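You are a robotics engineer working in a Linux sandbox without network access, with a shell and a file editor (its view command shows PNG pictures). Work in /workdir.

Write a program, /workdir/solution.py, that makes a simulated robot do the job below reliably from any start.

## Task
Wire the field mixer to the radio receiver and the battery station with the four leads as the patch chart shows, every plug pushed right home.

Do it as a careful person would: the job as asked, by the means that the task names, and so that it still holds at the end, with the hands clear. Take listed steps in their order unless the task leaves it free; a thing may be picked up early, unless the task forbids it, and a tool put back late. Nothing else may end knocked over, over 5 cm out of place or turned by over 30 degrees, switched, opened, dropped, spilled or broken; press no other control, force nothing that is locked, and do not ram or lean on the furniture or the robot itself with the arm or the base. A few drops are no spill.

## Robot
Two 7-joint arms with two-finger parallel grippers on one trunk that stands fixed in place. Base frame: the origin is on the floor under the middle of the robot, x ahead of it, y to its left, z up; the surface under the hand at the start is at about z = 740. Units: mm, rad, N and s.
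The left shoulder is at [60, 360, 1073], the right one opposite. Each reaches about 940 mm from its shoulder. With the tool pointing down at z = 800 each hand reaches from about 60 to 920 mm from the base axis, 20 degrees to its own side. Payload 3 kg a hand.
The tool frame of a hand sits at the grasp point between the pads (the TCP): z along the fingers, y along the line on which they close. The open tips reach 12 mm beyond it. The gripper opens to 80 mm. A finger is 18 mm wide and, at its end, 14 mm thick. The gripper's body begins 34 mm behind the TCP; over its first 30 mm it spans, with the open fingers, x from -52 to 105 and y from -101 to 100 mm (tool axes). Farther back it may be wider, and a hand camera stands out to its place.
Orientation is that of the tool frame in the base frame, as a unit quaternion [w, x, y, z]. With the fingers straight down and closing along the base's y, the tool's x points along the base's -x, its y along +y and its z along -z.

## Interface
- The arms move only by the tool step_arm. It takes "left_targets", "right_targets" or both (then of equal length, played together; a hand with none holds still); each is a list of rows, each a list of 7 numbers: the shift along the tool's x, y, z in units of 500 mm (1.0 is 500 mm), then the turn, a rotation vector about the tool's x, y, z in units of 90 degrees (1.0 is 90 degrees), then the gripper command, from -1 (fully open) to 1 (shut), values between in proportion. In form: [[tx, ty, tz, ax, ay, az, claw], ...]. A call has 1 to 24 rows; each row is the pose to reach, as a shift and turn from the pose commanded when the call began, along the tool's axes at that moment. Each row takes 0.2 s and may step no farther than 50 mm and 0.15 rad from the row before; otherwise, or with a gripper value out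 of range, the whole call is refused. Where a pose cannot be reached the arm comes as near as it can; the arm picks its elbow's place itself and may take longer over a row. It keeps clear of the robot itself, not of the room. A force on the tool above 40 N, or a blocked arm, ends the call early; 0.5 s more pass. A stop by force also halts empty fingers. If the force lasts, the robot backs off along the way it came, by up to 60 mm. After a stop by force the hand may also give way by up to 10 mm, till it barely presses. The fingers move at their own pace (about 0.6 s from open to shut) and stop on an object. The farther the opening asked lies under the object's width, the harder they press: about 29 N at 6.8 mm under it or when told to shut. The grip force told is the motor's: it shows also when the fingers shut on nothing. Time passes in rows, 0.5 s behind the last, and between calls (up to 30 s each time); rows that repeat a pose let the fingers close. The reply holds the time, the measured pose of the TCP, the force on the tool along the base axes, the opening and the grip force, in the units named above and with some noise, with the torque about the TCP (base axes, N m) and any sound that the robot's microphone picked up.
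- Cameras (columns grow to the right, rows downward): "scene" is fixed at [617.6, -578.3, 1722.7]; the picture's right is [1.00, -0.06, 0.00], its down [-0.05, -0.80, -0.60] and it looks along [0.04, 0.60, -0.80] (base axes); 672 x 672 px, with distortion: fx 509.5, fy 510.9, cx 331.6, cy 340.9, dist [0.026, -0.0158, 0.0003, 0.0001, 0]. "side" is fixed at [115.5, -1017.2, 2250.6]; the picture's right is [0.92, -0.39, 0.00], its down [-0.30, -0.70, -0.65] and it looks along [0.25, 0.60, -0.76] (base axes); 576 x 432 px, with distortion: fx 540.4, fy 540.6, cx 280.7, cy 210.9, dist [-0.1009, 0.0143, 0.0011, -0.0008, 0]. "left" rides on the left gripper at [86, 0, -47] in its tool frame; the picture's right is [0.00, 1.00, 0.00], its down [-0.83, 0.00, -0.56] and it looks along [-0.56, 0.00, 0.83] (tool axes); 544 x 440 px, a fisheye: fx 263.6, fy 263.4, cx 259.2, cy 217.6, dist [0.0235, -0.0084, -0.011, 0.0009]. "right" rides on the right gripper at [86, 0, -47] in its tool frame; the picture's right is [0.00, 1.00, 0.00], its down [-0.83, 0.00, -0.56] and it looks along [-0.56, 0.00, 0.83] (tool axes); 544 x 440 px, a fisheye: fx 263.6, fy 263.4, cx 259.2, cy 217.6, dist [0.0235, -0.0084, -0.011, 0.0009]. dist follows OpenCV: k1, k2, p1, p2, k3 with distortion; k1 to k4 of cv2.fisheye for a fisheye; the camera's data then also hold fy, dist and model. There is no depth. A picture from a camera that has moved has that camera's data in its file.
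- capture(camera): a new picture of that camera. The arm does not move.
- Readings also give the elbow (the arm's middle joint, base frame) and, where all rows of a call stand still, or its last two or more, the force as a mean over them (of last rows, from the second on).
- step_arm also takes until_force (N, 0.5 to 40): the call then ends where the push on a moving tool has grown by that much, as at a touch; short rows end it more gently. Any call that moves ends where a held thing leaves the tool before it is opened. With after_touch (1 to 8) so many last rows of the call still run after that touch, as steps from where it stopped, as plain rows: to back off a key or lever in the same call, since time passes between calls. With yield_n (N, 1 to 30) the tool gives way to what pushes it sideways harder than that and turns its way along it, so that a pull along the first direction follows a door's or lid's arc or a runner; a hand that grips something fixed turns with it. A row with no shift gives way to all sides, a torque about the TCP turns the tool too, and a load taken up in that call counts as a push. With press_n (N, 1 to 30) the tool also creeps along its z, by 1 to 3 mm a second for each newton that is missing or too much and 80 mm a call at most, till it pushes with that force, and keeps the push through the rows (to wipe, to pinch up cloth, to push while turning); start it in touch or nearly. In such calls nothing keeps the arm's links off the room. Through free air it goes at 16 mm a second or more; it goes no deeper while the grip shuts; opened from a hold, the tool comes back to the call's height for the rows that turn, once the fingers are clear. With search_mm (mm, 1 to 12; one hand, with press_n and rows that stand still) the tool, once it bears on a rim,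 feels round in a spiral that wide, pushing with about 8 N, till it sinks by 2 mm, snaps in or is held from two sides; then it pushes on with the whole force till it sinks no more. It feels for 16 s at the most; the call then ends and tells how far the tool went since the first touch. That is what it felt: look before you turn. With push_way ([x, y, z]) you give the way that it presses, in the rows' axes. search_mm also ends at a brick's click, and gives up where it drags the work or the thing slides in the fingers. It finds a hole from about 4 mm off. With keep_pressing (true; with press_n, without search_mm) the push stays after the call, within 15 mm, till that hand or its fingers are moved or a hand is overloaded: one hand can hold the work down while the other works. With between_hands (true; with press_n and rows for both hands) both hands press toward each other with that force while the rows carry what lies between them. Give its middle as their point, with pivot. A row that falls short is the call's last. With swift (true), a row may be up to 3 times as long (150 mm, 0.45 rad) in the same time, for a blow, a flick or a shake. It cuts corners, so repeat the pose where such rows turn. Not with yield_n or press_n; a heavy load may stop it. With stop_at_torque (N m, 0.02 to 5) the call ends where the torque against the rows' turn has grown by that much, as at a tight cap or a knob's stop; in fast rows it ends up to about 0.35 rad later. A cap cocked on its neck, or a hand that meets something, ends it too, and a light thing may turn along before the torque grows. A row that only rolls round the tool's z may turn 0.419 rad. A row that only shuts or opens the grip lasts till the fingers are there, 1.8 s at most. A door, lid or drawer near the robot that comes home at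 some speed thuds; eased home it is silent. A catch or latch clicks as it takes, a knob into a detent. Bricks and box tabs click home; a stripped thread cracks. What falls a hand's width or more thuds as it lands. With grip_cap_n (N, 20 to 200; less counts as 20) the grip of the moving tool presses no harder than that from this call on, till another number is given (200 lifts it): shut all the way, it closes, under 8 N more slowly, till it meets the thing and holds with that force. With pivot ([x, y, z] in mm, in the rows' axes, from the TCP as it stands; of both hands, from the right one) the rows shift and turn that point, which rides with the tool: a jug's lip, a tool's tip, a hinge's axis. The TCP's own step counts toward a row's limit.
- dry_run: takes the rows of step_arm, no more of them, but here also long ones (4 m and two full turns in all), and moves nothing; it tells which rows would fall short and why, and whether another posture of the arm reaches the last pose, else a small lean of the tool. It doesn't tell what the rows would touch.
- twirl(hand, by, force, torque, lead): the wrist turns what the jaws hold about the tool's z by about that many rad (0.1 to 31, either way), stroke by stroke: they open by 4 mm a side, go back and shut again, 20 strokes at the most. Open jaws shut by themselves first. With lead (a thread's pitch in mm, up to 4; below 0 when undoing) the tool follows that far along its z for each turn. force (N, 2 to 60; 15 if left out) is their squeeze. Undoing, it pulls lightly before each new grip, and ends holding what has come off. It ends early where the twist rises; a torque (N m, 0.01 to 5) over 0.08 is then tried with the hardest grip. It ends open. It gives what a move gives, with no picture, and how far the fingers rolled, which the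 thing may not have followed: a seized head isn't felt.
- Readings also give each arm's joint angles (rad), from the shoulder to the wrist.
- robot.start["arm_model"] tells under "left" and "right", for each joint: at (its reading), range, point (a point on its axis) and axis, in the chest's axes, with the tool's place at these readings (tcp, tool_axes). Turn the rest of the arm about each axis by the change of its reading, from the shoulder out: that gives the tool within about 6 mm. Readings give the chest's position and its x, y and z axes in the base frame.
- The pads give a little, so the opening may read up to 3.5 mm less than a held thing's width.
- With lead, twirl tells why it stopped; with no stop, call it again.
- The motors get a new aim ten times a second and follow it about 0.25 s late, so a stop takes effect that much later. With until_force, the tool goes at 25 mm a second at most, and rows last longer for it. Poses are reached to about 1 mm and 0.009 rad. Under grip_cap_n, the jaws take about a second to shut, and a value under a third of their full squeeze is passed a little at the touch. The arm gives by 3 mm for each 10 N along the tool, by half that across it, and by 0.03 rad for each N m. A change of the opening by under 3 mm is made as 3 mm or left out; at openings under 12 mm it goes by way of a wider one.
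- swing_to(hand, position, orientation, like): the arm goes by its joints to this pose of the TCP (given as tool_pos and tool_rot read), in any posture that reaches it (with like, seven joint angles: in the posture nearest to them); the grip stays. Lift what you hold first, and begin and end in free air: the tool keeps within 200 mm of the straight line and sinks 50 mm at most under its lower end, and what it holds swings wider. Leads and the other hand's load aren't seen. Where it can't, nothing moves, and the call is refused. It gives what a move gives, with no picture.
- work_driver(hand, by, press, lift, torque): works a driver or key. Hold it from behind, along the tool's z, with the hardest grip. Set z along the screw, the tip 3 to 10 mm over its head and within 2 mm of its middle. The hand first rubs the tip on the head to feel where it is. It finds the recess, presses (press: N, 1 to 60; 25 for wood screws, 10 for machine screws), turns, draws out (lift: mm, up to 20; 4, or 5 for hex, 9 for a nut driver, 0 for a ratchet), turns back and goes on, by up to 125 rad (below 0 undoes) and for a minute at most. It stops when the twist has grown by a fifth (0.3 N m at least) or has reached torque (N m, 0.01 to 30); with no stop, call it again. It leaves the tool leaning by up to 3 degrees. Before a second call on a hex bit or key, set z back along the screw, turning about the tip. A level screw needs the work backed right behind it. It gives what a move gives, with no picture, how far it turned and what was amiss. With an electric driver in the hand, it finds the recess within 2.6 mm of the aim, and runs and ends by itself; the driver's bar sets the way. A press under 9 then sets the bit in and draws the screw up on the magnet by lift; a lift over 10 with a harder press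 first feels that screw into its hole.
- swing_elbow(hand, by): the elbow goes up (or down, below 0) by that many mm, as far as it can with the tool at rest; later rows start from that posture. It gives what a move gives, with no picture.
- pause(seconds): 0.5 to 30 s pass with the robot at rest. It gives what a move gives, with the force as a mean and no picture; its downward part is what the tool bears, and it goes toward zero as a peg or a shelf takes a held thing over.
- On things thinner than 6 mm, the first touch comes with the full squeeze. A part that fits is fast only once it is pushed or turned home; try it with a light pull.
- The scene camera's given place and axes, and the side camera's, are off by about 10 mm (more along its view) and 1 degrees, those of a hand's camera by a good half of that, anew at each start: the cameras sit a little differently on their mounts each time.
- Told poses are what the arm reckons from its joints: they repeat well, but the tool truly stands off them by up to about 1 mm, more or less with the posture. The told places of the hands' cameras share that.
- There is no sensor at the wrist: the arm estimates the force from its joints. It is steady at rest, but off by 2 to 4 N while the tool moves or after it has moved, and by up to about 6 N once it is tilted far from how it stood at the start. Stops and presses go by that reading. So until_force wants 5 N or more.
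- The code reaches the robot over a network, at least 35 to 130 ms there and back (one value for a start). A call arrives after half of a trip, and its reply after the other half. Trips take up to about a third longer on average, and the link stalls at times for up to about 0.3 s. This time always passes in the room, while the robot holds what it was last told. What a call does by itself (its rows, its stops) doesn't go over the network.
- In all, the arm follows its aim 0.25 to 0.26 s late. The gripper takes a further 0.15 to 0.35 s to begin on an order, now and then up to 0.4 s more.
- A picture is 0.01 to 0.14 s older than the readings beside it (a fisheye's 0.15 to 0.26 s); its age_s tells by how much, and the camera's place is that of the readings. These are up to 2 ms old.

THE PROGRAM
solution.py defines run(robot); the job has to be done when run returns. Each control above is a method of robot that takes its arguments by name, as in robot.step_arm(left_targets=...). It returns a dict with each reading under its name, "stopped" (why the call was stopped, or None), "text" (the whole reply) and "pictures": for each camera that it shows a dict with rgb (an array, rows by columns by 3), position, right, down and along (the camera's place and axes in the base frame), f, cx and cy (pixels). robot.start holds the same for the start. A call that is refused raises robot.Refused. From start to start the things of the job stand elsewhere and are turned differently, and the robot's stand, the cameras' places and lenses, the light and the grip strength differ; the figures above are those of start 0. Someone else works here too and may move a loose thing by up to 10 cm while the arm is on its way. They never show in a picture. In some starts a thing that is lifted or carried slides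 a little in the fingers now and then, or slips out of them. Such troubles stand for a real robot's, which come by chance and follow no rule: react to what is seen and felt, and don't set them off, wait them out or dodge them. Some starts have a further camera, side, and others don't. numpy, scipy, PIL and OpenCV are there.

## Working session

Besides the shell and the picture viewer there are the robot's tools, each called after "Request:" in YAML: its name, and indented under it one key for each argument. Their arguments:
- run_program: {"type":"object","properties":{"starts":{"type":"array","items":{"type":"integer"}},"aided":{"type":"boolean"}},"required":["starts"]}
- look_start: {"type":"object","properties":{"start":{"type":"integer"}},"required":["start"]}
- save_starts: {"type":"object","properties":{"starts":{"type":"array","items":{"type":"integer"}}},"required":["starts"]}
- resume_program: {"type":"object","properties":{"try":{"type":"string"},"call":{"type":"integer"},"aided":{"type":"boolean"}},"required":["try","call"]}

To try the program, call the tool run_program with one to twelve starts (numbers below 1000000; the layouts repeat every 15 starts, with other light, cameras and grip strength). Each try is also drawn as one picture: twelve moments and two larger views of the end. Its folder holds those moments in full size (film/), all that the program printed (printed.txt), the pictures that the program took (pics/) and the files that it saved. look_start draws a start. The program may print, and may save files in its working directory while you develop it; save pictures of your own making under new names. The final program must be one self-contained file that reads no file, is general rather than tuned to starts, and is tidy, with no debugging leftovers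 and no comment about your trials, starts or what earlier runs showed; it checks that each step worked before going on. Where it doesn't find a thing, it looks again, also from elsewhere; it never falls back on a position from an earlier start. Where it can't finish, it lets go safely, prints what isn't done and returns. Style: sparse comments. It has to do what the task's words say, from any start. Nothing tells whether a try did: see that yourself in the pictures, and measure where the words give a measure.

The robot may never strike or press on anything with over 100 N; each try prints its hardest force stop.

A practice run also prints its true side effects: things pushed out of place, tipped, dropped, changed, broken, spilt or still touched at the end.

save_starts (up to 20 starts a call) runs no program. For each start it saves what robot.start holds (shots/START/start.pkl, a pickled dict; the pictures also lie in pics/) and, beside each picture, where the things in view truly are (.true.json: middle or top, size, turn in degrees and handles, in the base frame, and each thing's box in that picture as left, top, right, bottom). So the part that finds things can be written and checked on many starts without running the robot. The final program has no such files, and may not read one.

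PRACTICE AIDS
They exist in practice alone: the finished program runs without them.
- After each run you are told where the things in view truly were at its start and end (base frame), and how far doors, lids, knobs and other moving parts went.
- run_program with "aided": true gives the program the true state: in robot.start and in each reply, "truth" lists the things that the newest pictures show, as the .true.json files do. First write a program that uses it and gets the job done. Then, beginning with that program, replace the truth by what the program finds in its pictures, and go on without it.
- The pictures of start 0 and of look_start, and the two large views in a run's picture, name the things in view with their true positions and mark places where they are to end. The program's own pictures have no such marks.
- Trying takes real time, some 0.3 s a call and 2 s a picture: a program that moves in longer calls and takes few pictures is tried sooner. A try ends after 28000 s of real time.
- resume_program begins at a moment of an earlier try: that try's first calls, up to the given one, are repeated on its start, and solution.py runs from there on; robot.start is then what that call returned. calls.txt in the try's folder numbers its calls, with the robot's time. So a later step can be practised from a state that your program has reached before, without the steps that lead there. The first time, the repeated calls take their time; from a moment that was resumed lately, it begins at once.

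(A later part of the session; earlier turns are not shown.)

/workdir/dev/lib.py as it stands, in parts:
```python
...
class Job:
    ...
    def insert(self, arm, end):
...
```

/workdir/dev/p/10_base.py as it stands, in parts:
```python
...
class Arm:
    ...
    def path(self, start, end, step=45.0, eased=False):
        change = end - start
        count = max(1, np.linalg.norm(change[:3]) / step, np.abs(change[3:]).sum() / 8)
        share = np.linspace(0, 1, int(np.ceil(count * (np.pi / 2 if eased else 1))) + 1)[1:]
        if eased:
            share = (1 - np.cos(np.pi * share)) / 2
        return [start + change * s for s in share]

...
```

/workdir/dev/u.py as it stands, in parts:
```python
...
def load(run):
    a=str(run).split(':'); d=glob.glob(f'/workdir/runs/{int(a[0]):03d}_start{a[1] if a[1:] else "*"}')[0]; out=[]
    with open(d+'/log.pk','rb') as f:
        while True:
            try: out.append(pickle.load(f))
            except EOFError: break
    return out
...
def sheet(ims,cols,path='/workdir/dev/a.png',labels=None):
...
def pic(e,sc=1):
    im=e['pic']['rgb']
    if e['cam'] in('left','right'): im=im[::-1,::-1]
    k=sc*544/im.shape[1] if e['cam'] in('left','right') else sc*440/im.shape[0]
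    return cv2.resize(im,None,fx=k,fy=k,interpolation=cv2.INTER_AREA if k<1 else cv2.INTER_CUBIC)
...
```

```bash
cd /workdir; grep -h "^# " runs/011*/dbg.txt | grep -v "^# pic" | sed "s/'name': '[a-z ]*', //g; s/'size': [^]]*\], //g; s/, 'foot_top_z'[^}]*//g" | cut -c1-230
```

```text
# cal left [35, 9, 1] [-4.13  4.57  2.92] [-0.55 -0.57 -0.  ] [718.56 203.36 790.84   0.78 715.04 464.41 790.9    1.55 711.21 -33.76 796.53  -0.19] 0.12 0.45
# {'red': [('receiver', 'A'), ('mixer', 'IN 1')], 'blue': [('receiver', 'B'), ('mixer', 'IN 3')], 'yellow': [('mixer', 'TC'), ('station', 'TC')], 'white': [('mixer', 'DC'), ('station', 'DC')]}
# cal right [14, 25] [-2.73  3.08  5.41] [-0.9   0.3  -0.25] [721.55 -46.11 791.58   0.84 717.32 203.46 792.07   0.75] 0.11 3.46
# ===== white
# plugs white [(array([ 641., -271.,  746.,   92.]), np.float32(1.01)), (array([ 683., -269.,  746.,   92.]), np.float32(1.01))]
# plugs white [(array([ 682., -268.,  746.,   92.]), np.float32(1.0)), (array([ 640., -270.,  746.,   92.]), np.float32(0.99))]
# grasp [ 640.16 -271.23  745.84   92.37    0.  ] 0.76 [ 641.07 -293.21  753.04   92.37    8.      0.  ] 210.26
# touch 0.76 stopped in row 7 (right hand): the force on the tool changed by as much as was asked; the commanded pose now lies on the row's line, as far along as the tool got
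# held0 [21.85  0.   -8.    0.    0.  ] 10.60
# held [21.72  0.11 -7.09 -0.68  1.68] 0.91 10.60 [(array([ 0.1 , -0.62, -0.28]), 90)]
# held [20.81  0.38 -7.02 -0.42  1.57] 0.68 10.60 [(array([ 0.96,  0.2 , -0.68]), 90)]
# [{'centre': [441.0, 84.0, 1231.0], 'yaw': 132.0, 'tilt': 89}, {'centre': [361.0, 91.0, 843.0], 'yaw': 6.0, 'tilt': 2}] [ 434.4    84.1  1238.9     1.02    8.03    0.16]
# [{'centre': [598.0, -85.0, 848.0], 'yaw': 162.0, 'tilt': 90}, {'centre': [299.0, 69.0, 746.0], 'yaw': -121.0, 'tilt': 90}] [592.1  -84.7  855.7    0.48   8.15  -0.26]
# dev [721.55 -46.11 791.58   0.84] []
# held [20.84  0.05 -7.06 -0.01  1.61] 0.76 10.60 [(array([ 0.38, -0.48, -0.05]), 88)]
# dev [721.56 -46.06 791.58   0.84] [np.float64(-35.0)]
# held [21.8   0.26 -7.41 -0.25  1.64] 0.74 10.60 [(array([-0.36, -0.09,  0.03]), 88)]
# hole [722.07 -81.05 791.58] [-0.  0.  0.] [261.24 391.26]
# pre [-0.3  -0.59 -0.4 ] [ 0.6  1.  -2.2]
# entered 1.49 stopped in row 6 (right hand): the force on the tool changed by as much as was asked; the commanded pose now lies on the row's line, as far along as the tool got [ 0.9  2.2 -1.2]
# search 7.57 0, 1073.2]
# push 9.57 7.51 -7.11 False None
# push 11.57 7.61 -13.21 False None
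# push 13.57 8.59 -18.83 False None
# push 15.57 9.59 -18.72 False None
# push 17.57 11.49 -18.75 False None
# end 14.88 -15.43
# [{'centre': [710.0, -85.0, 791.0], 'yaw': 119.0, 'tilt': 90}, {'centre': [318.0, 48.0, 746.0], 'yaw': -112.0, 'tilt': 90}] [722.07 -81.05 791.58]
# plugs white [(array([304.,  53., 746., 158.]), np.float32(0.99))]
# plugs white [(array([303.,  55., 746., 158.]), np.float32(0.98))]
# grasp [305.57  54.24 745.84 157.67  -0.  ] 1.00 [ 325.92   45.88  753.04 -202.33    8.      0.  ] 353.81
# touch 0.56 stopped in row 6 (left hand): the force on the tool changed by as much as was asked; the commanded pose now lies on the row's line, as far along as the tool got
# held0 [21.93  0.   -8.94  0.    0.  ] 10.60
# held [ 26.15  -0.5  -10.16   0.27   2.65] 0.82 10.60 [(array([ 2.31, -1.55,  2.07]), 90)]
# held [ 27.5   -0.46 -10.47   0.24   3.24] 0.85 10.40 [(array([ 3.78, -1.92,  2.53]), 90)]
# dev [719.85 203.37 791.26   1.1 ] [np.float64(100.0), np.float64(60.0), np.float64(20.0)]
# held [ 30.6   -0.41 -10.71   0.1    3.46] 0.65 10.60 [(array([-8.33,  0.43,  2.5 ]), 87)]
# dev [718.87 203.28 791.66   0.85] [np.float64(100.0), np.float64(60.0), np.float64(20.0), np.float64(-100.0)]
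# held [ 30.9   -0.19 -11.14  -0.09   3.76] 0.65 10.60 [(array([-9.09,  0.14,  2.95]), 87)]
# hole [720.36 103.38 791.6 ] [-0.    0.09 -0.07] [267.56 388.43]
# pre [0.05 0.02 0.56] [-1.  -0.9 -0.4]
# entered 6.42 None [ 0.  -0.5  1.1]
# push 8.42 8.62 -0.19 False None
# push 10.42 10.07 -2.69 False None
# push 12.42 11.17 -3.99 False None
# push 14.42 12.64 -6.58 False None
# push 16.42 13.32 -10.78 False None
# push 18.42 14.51 -11.67 False None
# end 17.10 -11.11
# [{'centre': [710.0, -85.0, 791.0], 'yaw': 109.0, 'tilt': 90}, {'centre': [703.0, 102.0, 793.0], 'yaw': 152.0, 'tilt': 86}] [720.36 103.29 791.66]
# ===== blue
# plugs blue [(array([479., 567., 748., -86.]), np.float32(1.0)), (array([436., 565., 748., -88.]), np.float32(0.99))]
# plugs blue [(array([479., 567., 748., -86.]), np.float32(1.0)), (array([436., 565., 748., -88.]), np.float32(0.99))]
# grasp [437.35 567.39 747.66 -85.92  -0.  ] 0.82 [435.79 589.33 753.86 -85.92   8.     0.  ] 337.01
# touch 0.34 stopped in row 6 (left hand): the force on the tool changed by as much as was asked; the commanded pose now lies on the row's line, as far along as the tool got
# held0 [22.45  0.   -6.55  0.    0.  ] 12.60
# held [24.55  0.4  -7.62 -0.35  1.07] 0.82 12.60 [(array([-0.75,  0.68,  0.51]), 90)]
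# held [27.39  0.6  -8.5  -0.76  1.74] 0.88 12.60 [(array([-0.89,  3.8 ,  1.94]), 90)]
# [{'centre': [493.0, 156.0, 1234.0], 'yaw': -93.0, 'tilt': 90}, {'centre': [438.0, 122.0, 828.0], 'yaw': -179.0, 'tilt': 7}] [ 475.3   156.3  1241.2     1.14    8.15    0.15]
# [{'centre': [604.0, 425.0, 848.0], 'yaw': -93.0, 'tilt': 90}, {'centre': [408.0, 165.0, 747.0], 'yaw': -14.0, 'tilt': 90}] [586.7  426.   854.9    0.71   8.15  -0.28]
# dev [715.04 464.41 790.9    1.55] []
# held [26.97 -0.53 -7.96  0.25  2.07] 0.91 12.60 [(array([-4.59,  0.05,  1.57]), 88)]
# dev [715.14 463.4  790.9    1.56] [np.float64(-35.0)]
# held [26.65 -0.55 -7.67 -0.05  2.12] 0.76 12.60 [(array([-3.85, -0.12,  0.27]), 88)]
# hole [716.09 428.41 790.9 ] [ 0. -0.  0.] [265.42 390.77]
# pre [ 0.25 -0.02  0.04] [-0.6 -0.4  1. ]
# entered 7.35 None [0.5 1.2 0.2]
# push 9.35 10.25 0.52 False None
# push 11.35 11.86 -0.82 False None
# push 13.35 13.26 -3.32 False None
# push 15.35 14.65 -3.84 False None
# push 17.35 17.60 0.58 False None
# push 19.35 19.78 -0.32 False None
# push 21.35 20.73 -3.95 False None
# push 23.35 22.15 -6.79 False None
# push 25.35 23.55 -6.95 False None
# push 27.35 26.42 -2.58 False None
# push 29.35 28.85 -3.47 False None
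# push 31.35 30.93 -1.96 False None
# push 33.35 32.75 -4.99 False None
# push 35.35 35.07 -2.62 True None
# end 35.07 -9.75
# [{'centre': [710.0, 428.0, 791.0], 'yaw': 2.0, 'tilt': 90}, {'centre': [419.0, 163.0, 747.0], 'yaw': 166.0, 'tilt': 90}] [716.09 428.41 790.9 ]
# plugs blue [(array([ 419.,  157.,  748., -104.]), np.float32(0.99))]
# plugs blue [(array([ 418.,  157.,  748., -104.]), np.float32(0.99))]
# grasp [ 418.82  159.17  747.66 -103.87   -0.  ] 0.74 [ 424.09  180.53  753.86 -103.87    8.      0.  ] 385.47
# touch 0.24 stopped in row 6 (left hand): the force on the tool changed by as much as was asked; the commanded pose now lies on the row's line, as far along as the tool got
# held0 [21.62  0.   -6.58  0.    0.  ] 12.60
# held [23.35  0.22 -7.58  0.31  0.89] 0.85 12.60 [(array([-1.05,  0.77,  0.42]), 90)]
# held [25.66  0.67 -8.17 -0.14  1.81] 0.91 12.60 [(array([-0.7 ,  3.53,  1.4 ]), 90)]
# dev [720.86 202.14 791.69   0.98] [np.float64(-60.0)]
# held [25.15 -0.5  -7.14  0.11  2.07] 0.82 12.60 [(array([-3.42, -0.18,  0.25]), 88)]
# dev [720.86 201.89 791.41   1.59] [np.float64(20.0)]
# held [24.12 -0.47 -6.72 -0.1   1.8 ] 0.76 12.60 [(array([-1.97,  0.09, -0.45]), 88)]
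# hole [720.3  221.87 791.4 ] [ 0.   -0.02 -0.01] [267.51 389.64]
# pre [ 0.19  0.38 -0.67] [ 0.4  0.2 -0.1]
# entered 8.03 None [-0.6  0.8  0.9]
# push 10.03 9.87 0.14 False None
# push 12.03 11.48 -0.24 False None
# push 14.03 13.55 -4.28 False None
# push 16.03 16.20 0.75 False None
# push 18.03 18.37 0.32 False None
# push 20.03 19.17 -1.07 False None
# push 22.03 20.65 -3.22 False None
# push 24.03 21.96 -6.13 False None
# push 26.03 24.55 -4.76 False None
# push 28.03 26.96 -3.70 False None
# push 30.03 28.95 -2.99 False None
# push 32.03 31.06 -3.88 False None
# push 34.03 32.96 -4.11 True None
# end 33.26 -9.66
# [{'centre': [710.0, 428.0, 791.0], 'yaw': 115.0, 'tilt': 90}, {'centre': [715.0, 222.0, 791.0], 'yaw': -88.0, 'tilt': 90}] [720.3  221.89 791.41]
# ===== red
# plugs red [(array([691., 692., 747., -84.]), np.float32(1.0)), (array([732., 694., 747., -86.]), np.float32(0.99))]
# plugs red [(array([689., 691., 747., -86.]), np.float32(1.01)), (array([731., 694., 747., -86.]), np.float32(1.0))]
# grasp [689.17 693.09 747.41 -86.21   0.  ] 0.94 [687.72 715.04 753.61 -86.21   8.     0.  ] 63.59
# touch 0.19 stopped in row 7 (left hand): the force on the tool changed by as much as was asked; the commanded pose now lies on the row's line, as far along as the tool got
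# held0 [22.34  0.   -6.44  0.    0.  ] 12.60
# held [24.71  0.64 -6.92 -0.17  2.43] 0.76 12.60 [(array([-0.86,  2.23,  0.29]), 91)]
# held [24.55  0.6  -6.98  0.08  2.42] 0.85 12.60 [(array([-0.98,  1.48,  0.26]), 91)]
# [{'centre': [494.0, 222.0, 1235.0], 'yaw': -114.0, 'tilt': 90}, {'centre': [429.0, 216.0, 828.0], 'yaw': 179.0, 'tilt': 4}] [ 476.9   221.1  1241.8     1.73    7.91   -0.12]
# [{'centre': [601.0, 495.0, 848.0], 'yaw': -124.0, 'tilt': 90}, {'centre': [337.0, 245.0, 747.0], 'yaw': -18.0, 'tilt': 90}] [583.5  494.9  854.9    1.71   8.15   0.22]
# dev [715.14 463.4  790.9    1.56] []
# held [25.02 -0.69 -6.91  0.03  2.56] 0.76 12.60 [(array([-3.54,  0.05,  0.62]), 88)]
# dev [715.93 462.7  790.92   1.53] [np.float64(35.0)]
# held [25.76 -0.33 -7.08  0.12  2.67] 0.82 12.60 [(array([-3.42, -0.68,  0.75]), 88)]
# hole [715.   497.69 790.93] [-0.    0.    0.01] [267.64 392.72]
# pre [ 0.8  -0.02  0.1 ] [-0.1 -0.2  1.9]
# entered 7.84 None [-0.7  0.3  1.9]
# push 9.84 9.73 0.41 False None
# push 11.84 11.63 0.58 False None
# push 13.84 13.38 -1.01 False None
# push 15.84 15.78 0.37 False None
# push 17.84 17.56 0.70 False None
# push 19.84 19.55 -0.19 False None
# push 21.84 20.63 -4.12 False None
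# push 23.84 22.00 -3.27 False None
# push 25.84 23.33 -7.50 False None
# push 27.84 27.22 -1.08 False None
# push 29.84 29.16 -4.18 False None
# push 31.84 31.24 -4.68 False None
# push 33.84 33.33 -4.06 True None
# end 33.93 -6.78
# [{'centre': [708.0, 497.0, 791.0], 'yaw': 19.0, 'tilt': 90}, {'centre': [337.0, 267.0, 747.0], 'yaw': 133.0, 'tilt': 90}] [715.   497.69 790.92]
# plugs red [(array([ 333.,  263.,  747., -138.]), np.float32(1.03))]
# plugs red [(array([ 333.,  263.,  747., -138.]), np.float32(1.01))]
# grasp [ 334.54  264.44  747.41 -137.02   -0.  ] 0.88 [ 350.64  279.44  753.61 -137.02    8.      0.  ] 465.31
# touch -0.01 stopped in row 7 (left hand): the force on the tool passed its limit at 40 N (the readings are from after the stop); the commanded pose is now the measured one
# held0 [22.18  0.   -6.91  0.    0.  ] 12.60
# held [24.08  0.6  -7.64 -0.17  1.27] 0.76 12.60 [(array([-0.04,  0.7 ,  0.42]), 90)]
# held [25.52  0.55 -7.77 -0.03  1.8 ] 0.74 12.60 [(array([0.45, 1.53, 0.91]), 90)]
# dev [720.31 201.95 791.14   2.15] [np.float64(-20.0), np.float64(-60.0)]
# held [28.37 -0.81 -8.51 -0.28  2.53] 0.79 12.60 [(array([-4.98,  0.22,  1.  ]), 88)]
# dev [721.53 201.45 790.86   1.64] [np.float64(100.0), np.float64(-20.0), np.float64(-60.0)]
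# held [29.65 -0.59 -8.93 -0.37  2.86] 0.79 12.60 [(array([-6.43,  0.01,  1.65]), 87)]
# hole [718.67 301.4  790.97] [ 0.   -0.01  0.11] [267.03 391.25]
# pre [ 0.09 -0.12 -0.17] [0.4 0.5 1.6]
# entered 8.63 None [-0.6 -0.2  0.2]
# push 10.63 10.19 0.30 False None
# push 12.63 12.03 1.36 False None
# push 14.63 13.77 -0.81 False None
# push 16.63 15.19 -5.38 False None
# push 18.63 16.76 -4.64 False None
# push 20.63 20.09 -0.21 False None
# push 22.63 22.00 -0.61 False None
# push 24.63 23.26 -5.09 False None
# push 26.63 24.81 -4.40 False None
# push 28.63 26.72 -8.04 False None
# push 30.63 28.73 -6.80 False None
# push 32.63 30.34 -8.67 False None
# push 34.63 31.82 -8.84 False None
# push 36.63 34.12 -10.60 False None
# push 38.63 36.03 -10.10 False None
# end 37.42 -11.98
# [{'centre': [709.0, 497.0, 791.0], 'yaw': 160.0, 'tilt': 90}, {'centre': [710.0, 306.0, 791.0], 'yaw': 100.0, 'tilt': 91}] [718.67 301.41 790.86]
# ===== yellow
# plugs yellow [(array([ 752., -277.,  746.,   90.]), np.float32(1.01)), (array([ 796., -278.,  746.,   88.]), np.float32(0.98))]
# plugs yellow [(array([ 792., -276.,  746.,   90.]), np.float32(1.02)), (array([ 750., -276.,  746.,   90.]), np.float32(1.0))]
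# grasp [ 750.07 -277.5   745.86   89.22    0.  ] 0.82 [ 749.77 -299.5   753.06   89.22    8.      0.  ] 105.87
# touch 0.94 stopped in row 6 (right hand): the force on the tool changed by as much as was asked; the commanded pose now lies on the row's line, as far along as the tool got
# held0 [21.51  0.   -8.12  0.    0.  ] 10.60
# held [22.17  1.15 -7.33  0.9   2.33] 0.82 10.60 [(array([ 0.92, -1.18, -0.13]), 91)]
# held [21.93  0.81 -7.39 -0.1   1.77] 0.82 10.60 [(array([ 0.61, -1.25,  0.39]), 91)]
# [{'centre': [446.0, 152.0, 1233.0], 'yaw': 66.0, 'tilt': 91}, {'centre': [365.0, 149.0, 845.0], 'yaw': 9.0, 'tilt': 2}] [ 438.2   151.2  1240.5     1.49    8.15    0.01]
# [{'centre': [604.0, -14.0, 847.0], 'yaw': 77.0, 'tilt': 90}, {'centre': [327.0, 129.0, 746.0], 'yaw': -118.0, 'tilt': 90}] [595.8  -14.   854.2    1.95   7.8    0.1 ]
# dev [721.56 -46.06 791.58   0.84] []
# held [22.02  0.48 -7.57 -0.13  1.86] 0.59 10.60 [(array([-1.14, -0.46,  0.09]), 89)]
# dev [726.42 -50.44 791.71   0.66] [np.float64(35.0)]
# held [22.69  0.52 -7.36  0.85  2.56] 0.65 10.60 [(array([-2.05, -0.12,  0.65]), 89)]
# hole [726.02 -15.44 791.72] [ 0.   -0.    0.01] [256.84 392.37]
# pre [ 0.02  0.28 -0.49] [ 0.3  2.  -1. ]
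# entered 5.93 stopped in row 10 (right hand): the force on the tool changed by as much as was asked; the commanded pose now lies on the row's line, as far along as the tool got [-0.9  1.9 -0.7]
# push 7.93 5.92 -5.46 False None
# push 9.93 8.42 -3.65 False None
# push 11.93 9.22 -9.17 False None
# push 13.93 9.51 -12.98 False None
# push 15.93 11.00 -15.67 False None
# push 17.93 12.61 -17.06 False None
# push 19.93 14.01 -15.05 False None
# push 21.93 15.81 -16.36 False None
# end 21.15 -9.11
# [{'centre': [717.0, -14.0, 791.0], 'yaw': 112.0, 'tilt': 89}, {'centre': [326.0, 112.0, 746.0], 'yaw': -105.0, 'tilt': 90}] [726.02 -15.44 791.71]
# plugs yellow [(array([314., 115., 746., 164.]), np.float32(1.02))]
# plugs yellow [(array([313., 116., 746., 166.]), np.float32(1.01))]
# grasp [314.89 115.71 745.86 164.39  -0.  ] 0.91 [ 336.08  109.79  753.06 -195.61    8.      0.  ] 390.82
# touch 0.34 stopped in row 7 (left hand): the force on the tool changed by as much as was asked; the commanded pose now lies on the row's line, as far along as the tool got
# held0 [22.69  0.   -8.2   0.    0.  ] 10.60
# held [27.38 -0.4  -9.85  0.1   2.04] 0.68 10.60 [(array([ 3.  , -1.87,  2.23]), 90)]
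# held [ 29.78   0.2  -10.25   0.62   3.92] 0.79 10.60 [(array([ 5.96, -1.67,  3.27]), 90)]
# dev [730.45 206.15 790.99   1.1 ] [np.float64(60.0)]
# held [ 30.9   -1.11 -10.47  -0.97   3.04] 0.68 10.60 [(array([-7.26,  0.57,  3.54]), 86)]
# dev [727.05 205.74 791.55  -1.31] [np.float64(60.0), np.float64(-60.0)]
# held [ 31.3   -0.71 -10.22  -0.72   3.65] 0.65 10.60 [(array([-8.21,  0.24,  2.51]), 87)]
# hole [725.68 145.8  791.53] [ 0.    0.04 -0.02] [265.14 388.15]
# pre [-0.51 -0.31 -0.22] [-0.1 -0.9  0.9]
# entered 7.89 None [-1.1 -0.2  0.1]
# push 9.89 8.76 -4.21 False None
# push 11.89 11.57 -3.68 False None
# push 13.89 12.37 -6.79 False None
# push 15.89 14.77 -5.99 False None
# push 17.89 15.05 -11.92 False None
# push 19.89 15.23 -16.03 False None
# push 21.89 17.86 -13.80 False None
# end 19.16 -15.57
# [{'centre': [718.0, -14.0, 791.0], 'yaw': 95.0, 'tilt': 90}, {'centre': [709.0, 144.0, 791.0], 'yaw': 159.0, 'tilt': 89}] [725.68 145.76 791.55]
```

View /workdir/runs/011_start19/film.png

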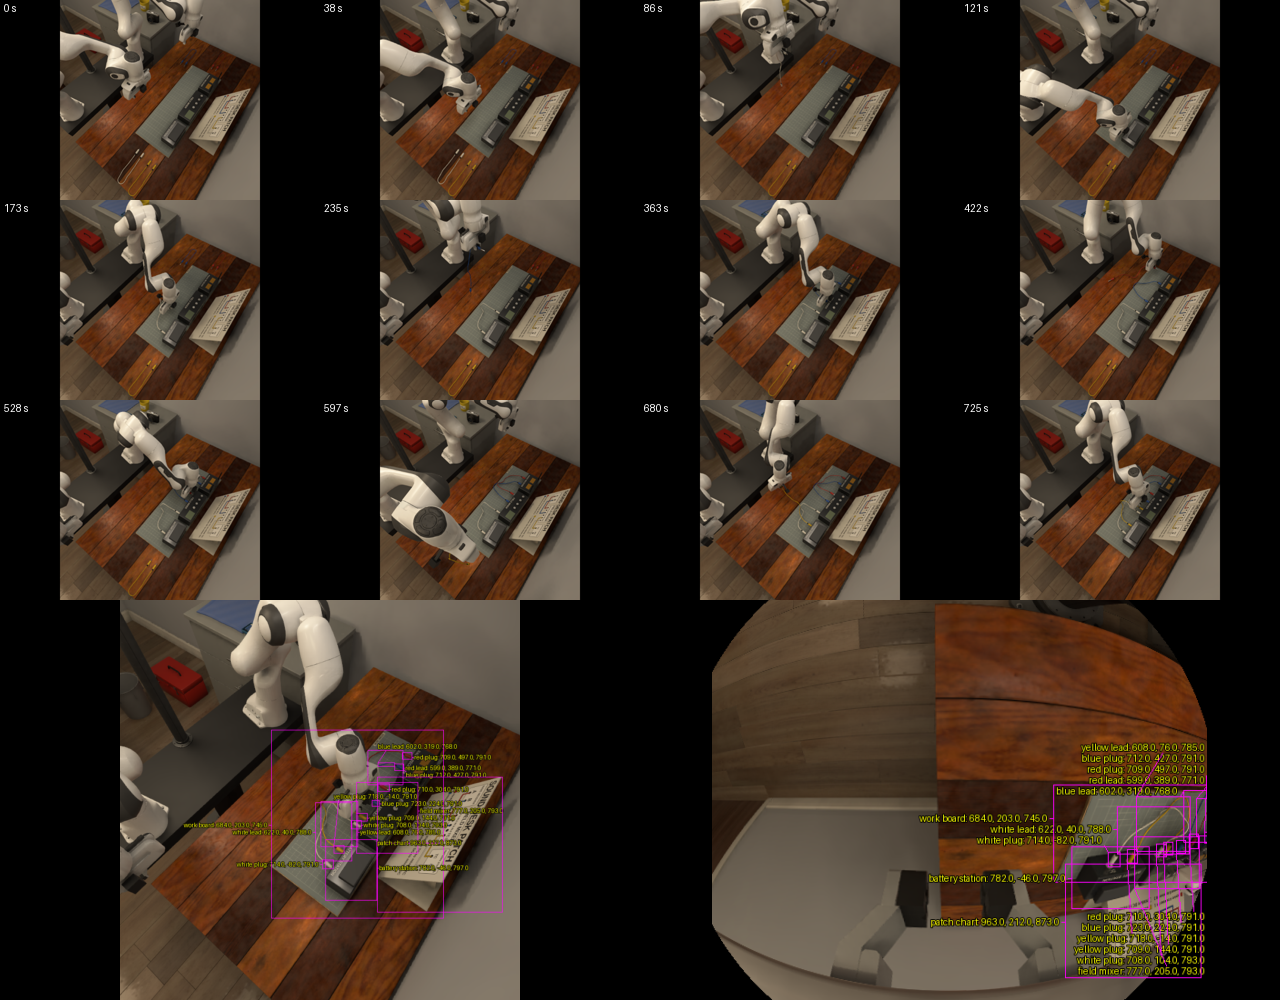

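```bash
cd /workdir; python dev/u.py 11 .7 4 aim; ls -l --time-style=full-iso runs/011*/pics | awk '{print $7,$9}' | grep png | cut -c1-8,19- | awk 'NR%6==0' | tr '\n' ';'
```

```text
00:00:00 006_left.png;00:00:00 021_left.png;00:00:00 039_right.png;00:00:00 054_right.png;00:00:00 076_right.png;00:00:00 108_left.png;00:00:00 142_left.png;00:00:00 158_scene.png;00:00:00 195_left.png;00:00:00 214_left.png;00:00:00 251_left.png;00:00:00 266_left.png;00:00:00 305_left.png;00:00:00 341_right.png;00:00:00 359_scene.png;00:00:00 388_left.png;00:00:00 421_left.png;
```

View /workdir/dev/a.png

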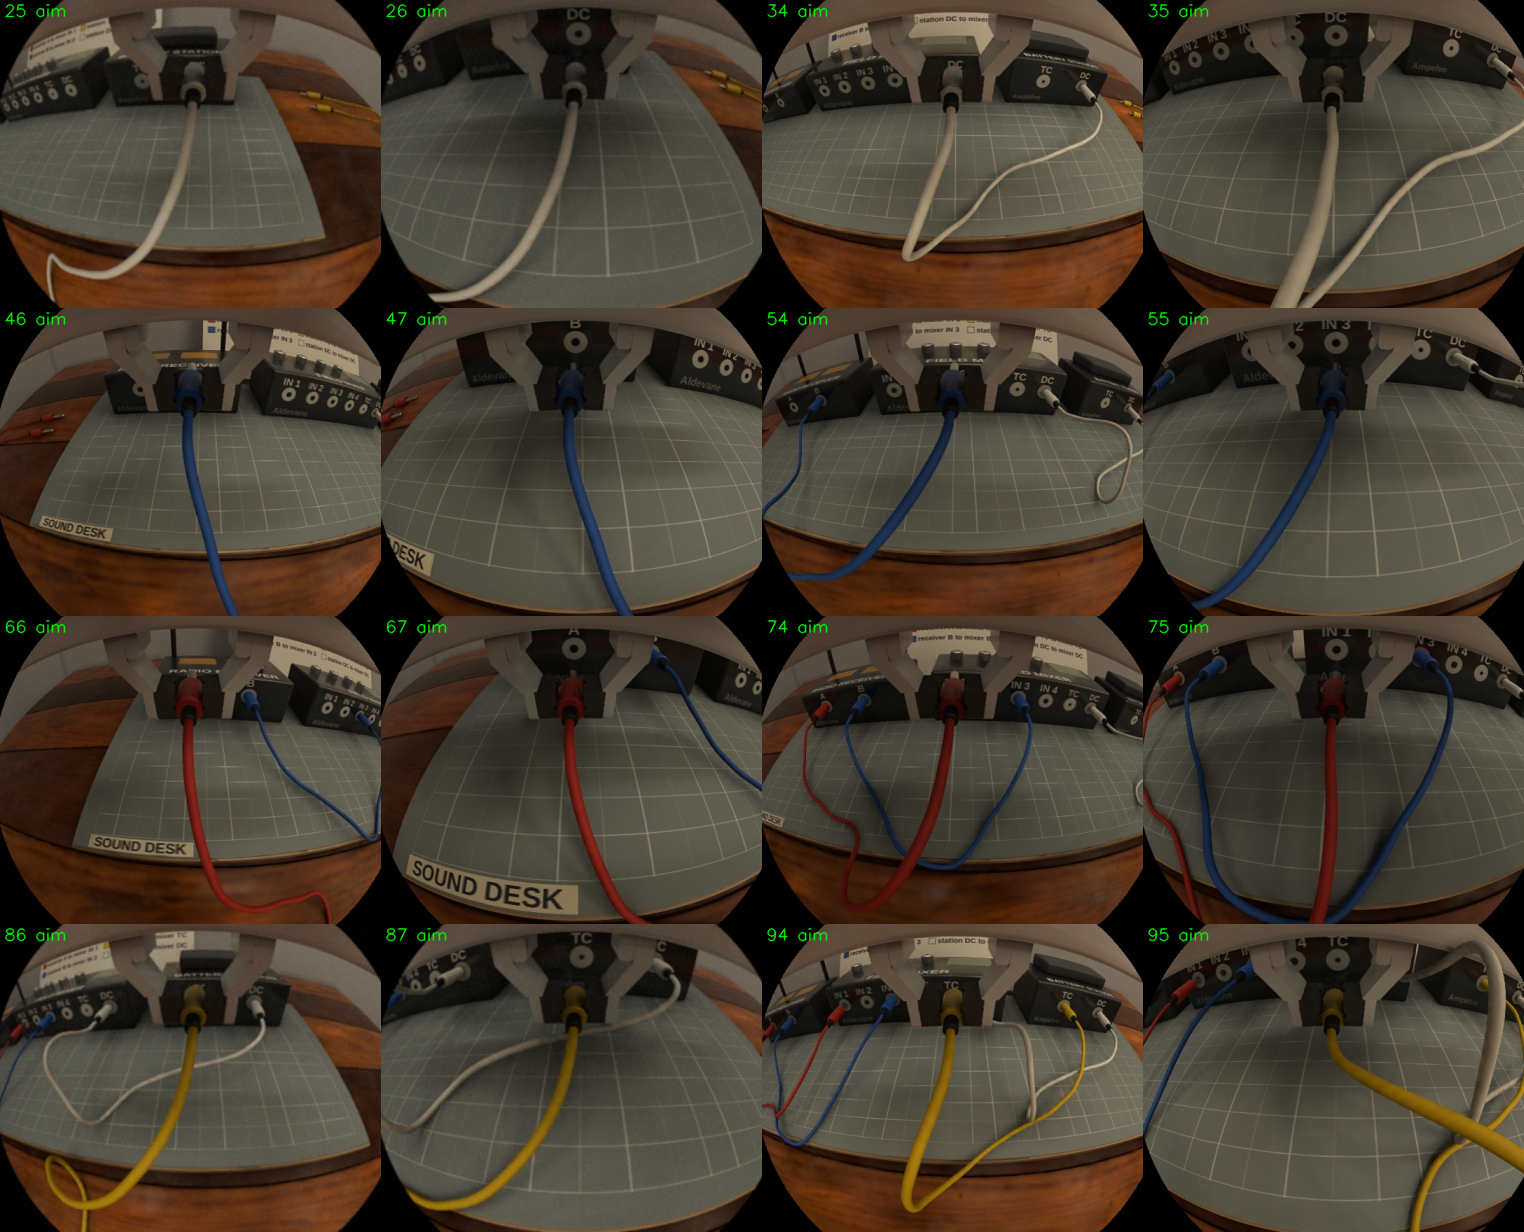

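```bash
cd /workdir; grep -n "heard" runs/011*/dbg.txt | cut -c1-200; grep -B3 -A3 "passed its limit" runs/011*/dbg.txt | head -8| cut -c1-200; cat > /tmp/a.py <<'E'
import sys; sys.path.insert(0,'dev')
from u import *
L=load(11); ims=[];lab=[]
for tag,(r0,r1) in (('home',(0,170)),('check',(60,230))):
  for i,e in enumerate(L):
    if e['tag']==tag:
        ims.append(cv2.resize(pic(e)[r0:r1,190:360].astype(np.float32)*1.8,None,fx=2.3,fy=2.3,interpolation=cv2.INTER_CUBIC)); lab.append(i)
sheet(ims,4,labels=lab)
E
python /tmp/a.py
```

```text
243:t 297.0 l [694.8  428.2  798.8    1.49   5.96   0.04] e[-0.28 -0.34 -1.09] F[-2.6 -0.6 -1.2] op 12.6 ['heard: snap']
312:t 376.8 l [699.4  222.   798.5    1.6    5.85   0.15] e[-1.03  0.29 -0.64] F[-4.1 -0.4 -1.6] op 12.6 ['heard: snap']
392:t 473.6 l [693.   497.4  798.3    1.85   4.81  -0.31] e[-0.42 -0.44 -1.28] F[-4.1  1.3 -0.3] op 12.6 ['heard: snap']
539:t 649.3 r [710.8  -12.6  799.5    0.36   5.39  -0.25] e[-2.79  2.38 -0.68] F[-9.2  7.9 -1. ] op 10.6 ['heard: snap', 'stops so far: 1, the hardest at 40 N']
# grasp [ 334.54  264.44  747.41 -137.02   -0.  ] 0.88 [ 350.64  279.44  753.61 -137.02    8.      0.  ] 465.31
t 494.5 l [ 351.2   279.5   775.3  -136.69    8.24   -0.06] e[ 0.56  0.06 -0.31] F[0.3 0.1 1.5] op 28.0 
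t 495.5 l [ 350.1   279.    760.1  -137.21    8.24   -0.03] e[-0.54 -0.44  0.49] F[ 0.4 -0.1  2.1] op 28.0 
t 497.3 l [ 350.7   279.5   753.6  -137.21    7.67    0.08] e[ 0.33  0.28 -1.25] F[ 0.4 -0.7  1.8] op 28.0 ['stops so far: 1, the hardest at 40 N', 'stopped in row 7 (left hand): the force on the tool
# touch -0.01 stopped in row 7 (left hand): the force on the tool passed its limit at 40 N (the readings are from after the stop); the commanded pose is now the measured one
t 498.1 l [ 350.7   279.5   753.6  -137.21    7.67    0.08] e[ 0.   0.  -0.6] F[ 0.5 -0.2  1.2] op 28.0 ['stops so far: 1, the hardest at 40 N']
t 499.2 l [ 350.6   279.7   754.4  -137.21    7.77    0.03] e[-0.1  0.2  0.2] F[ 0.7 -0.7  1.9] op 12.6 ['stops so far: 1, the hardest at 40 N']
# held0 [22.18  0.   -6.91  0.    0.  ] 12.60
```

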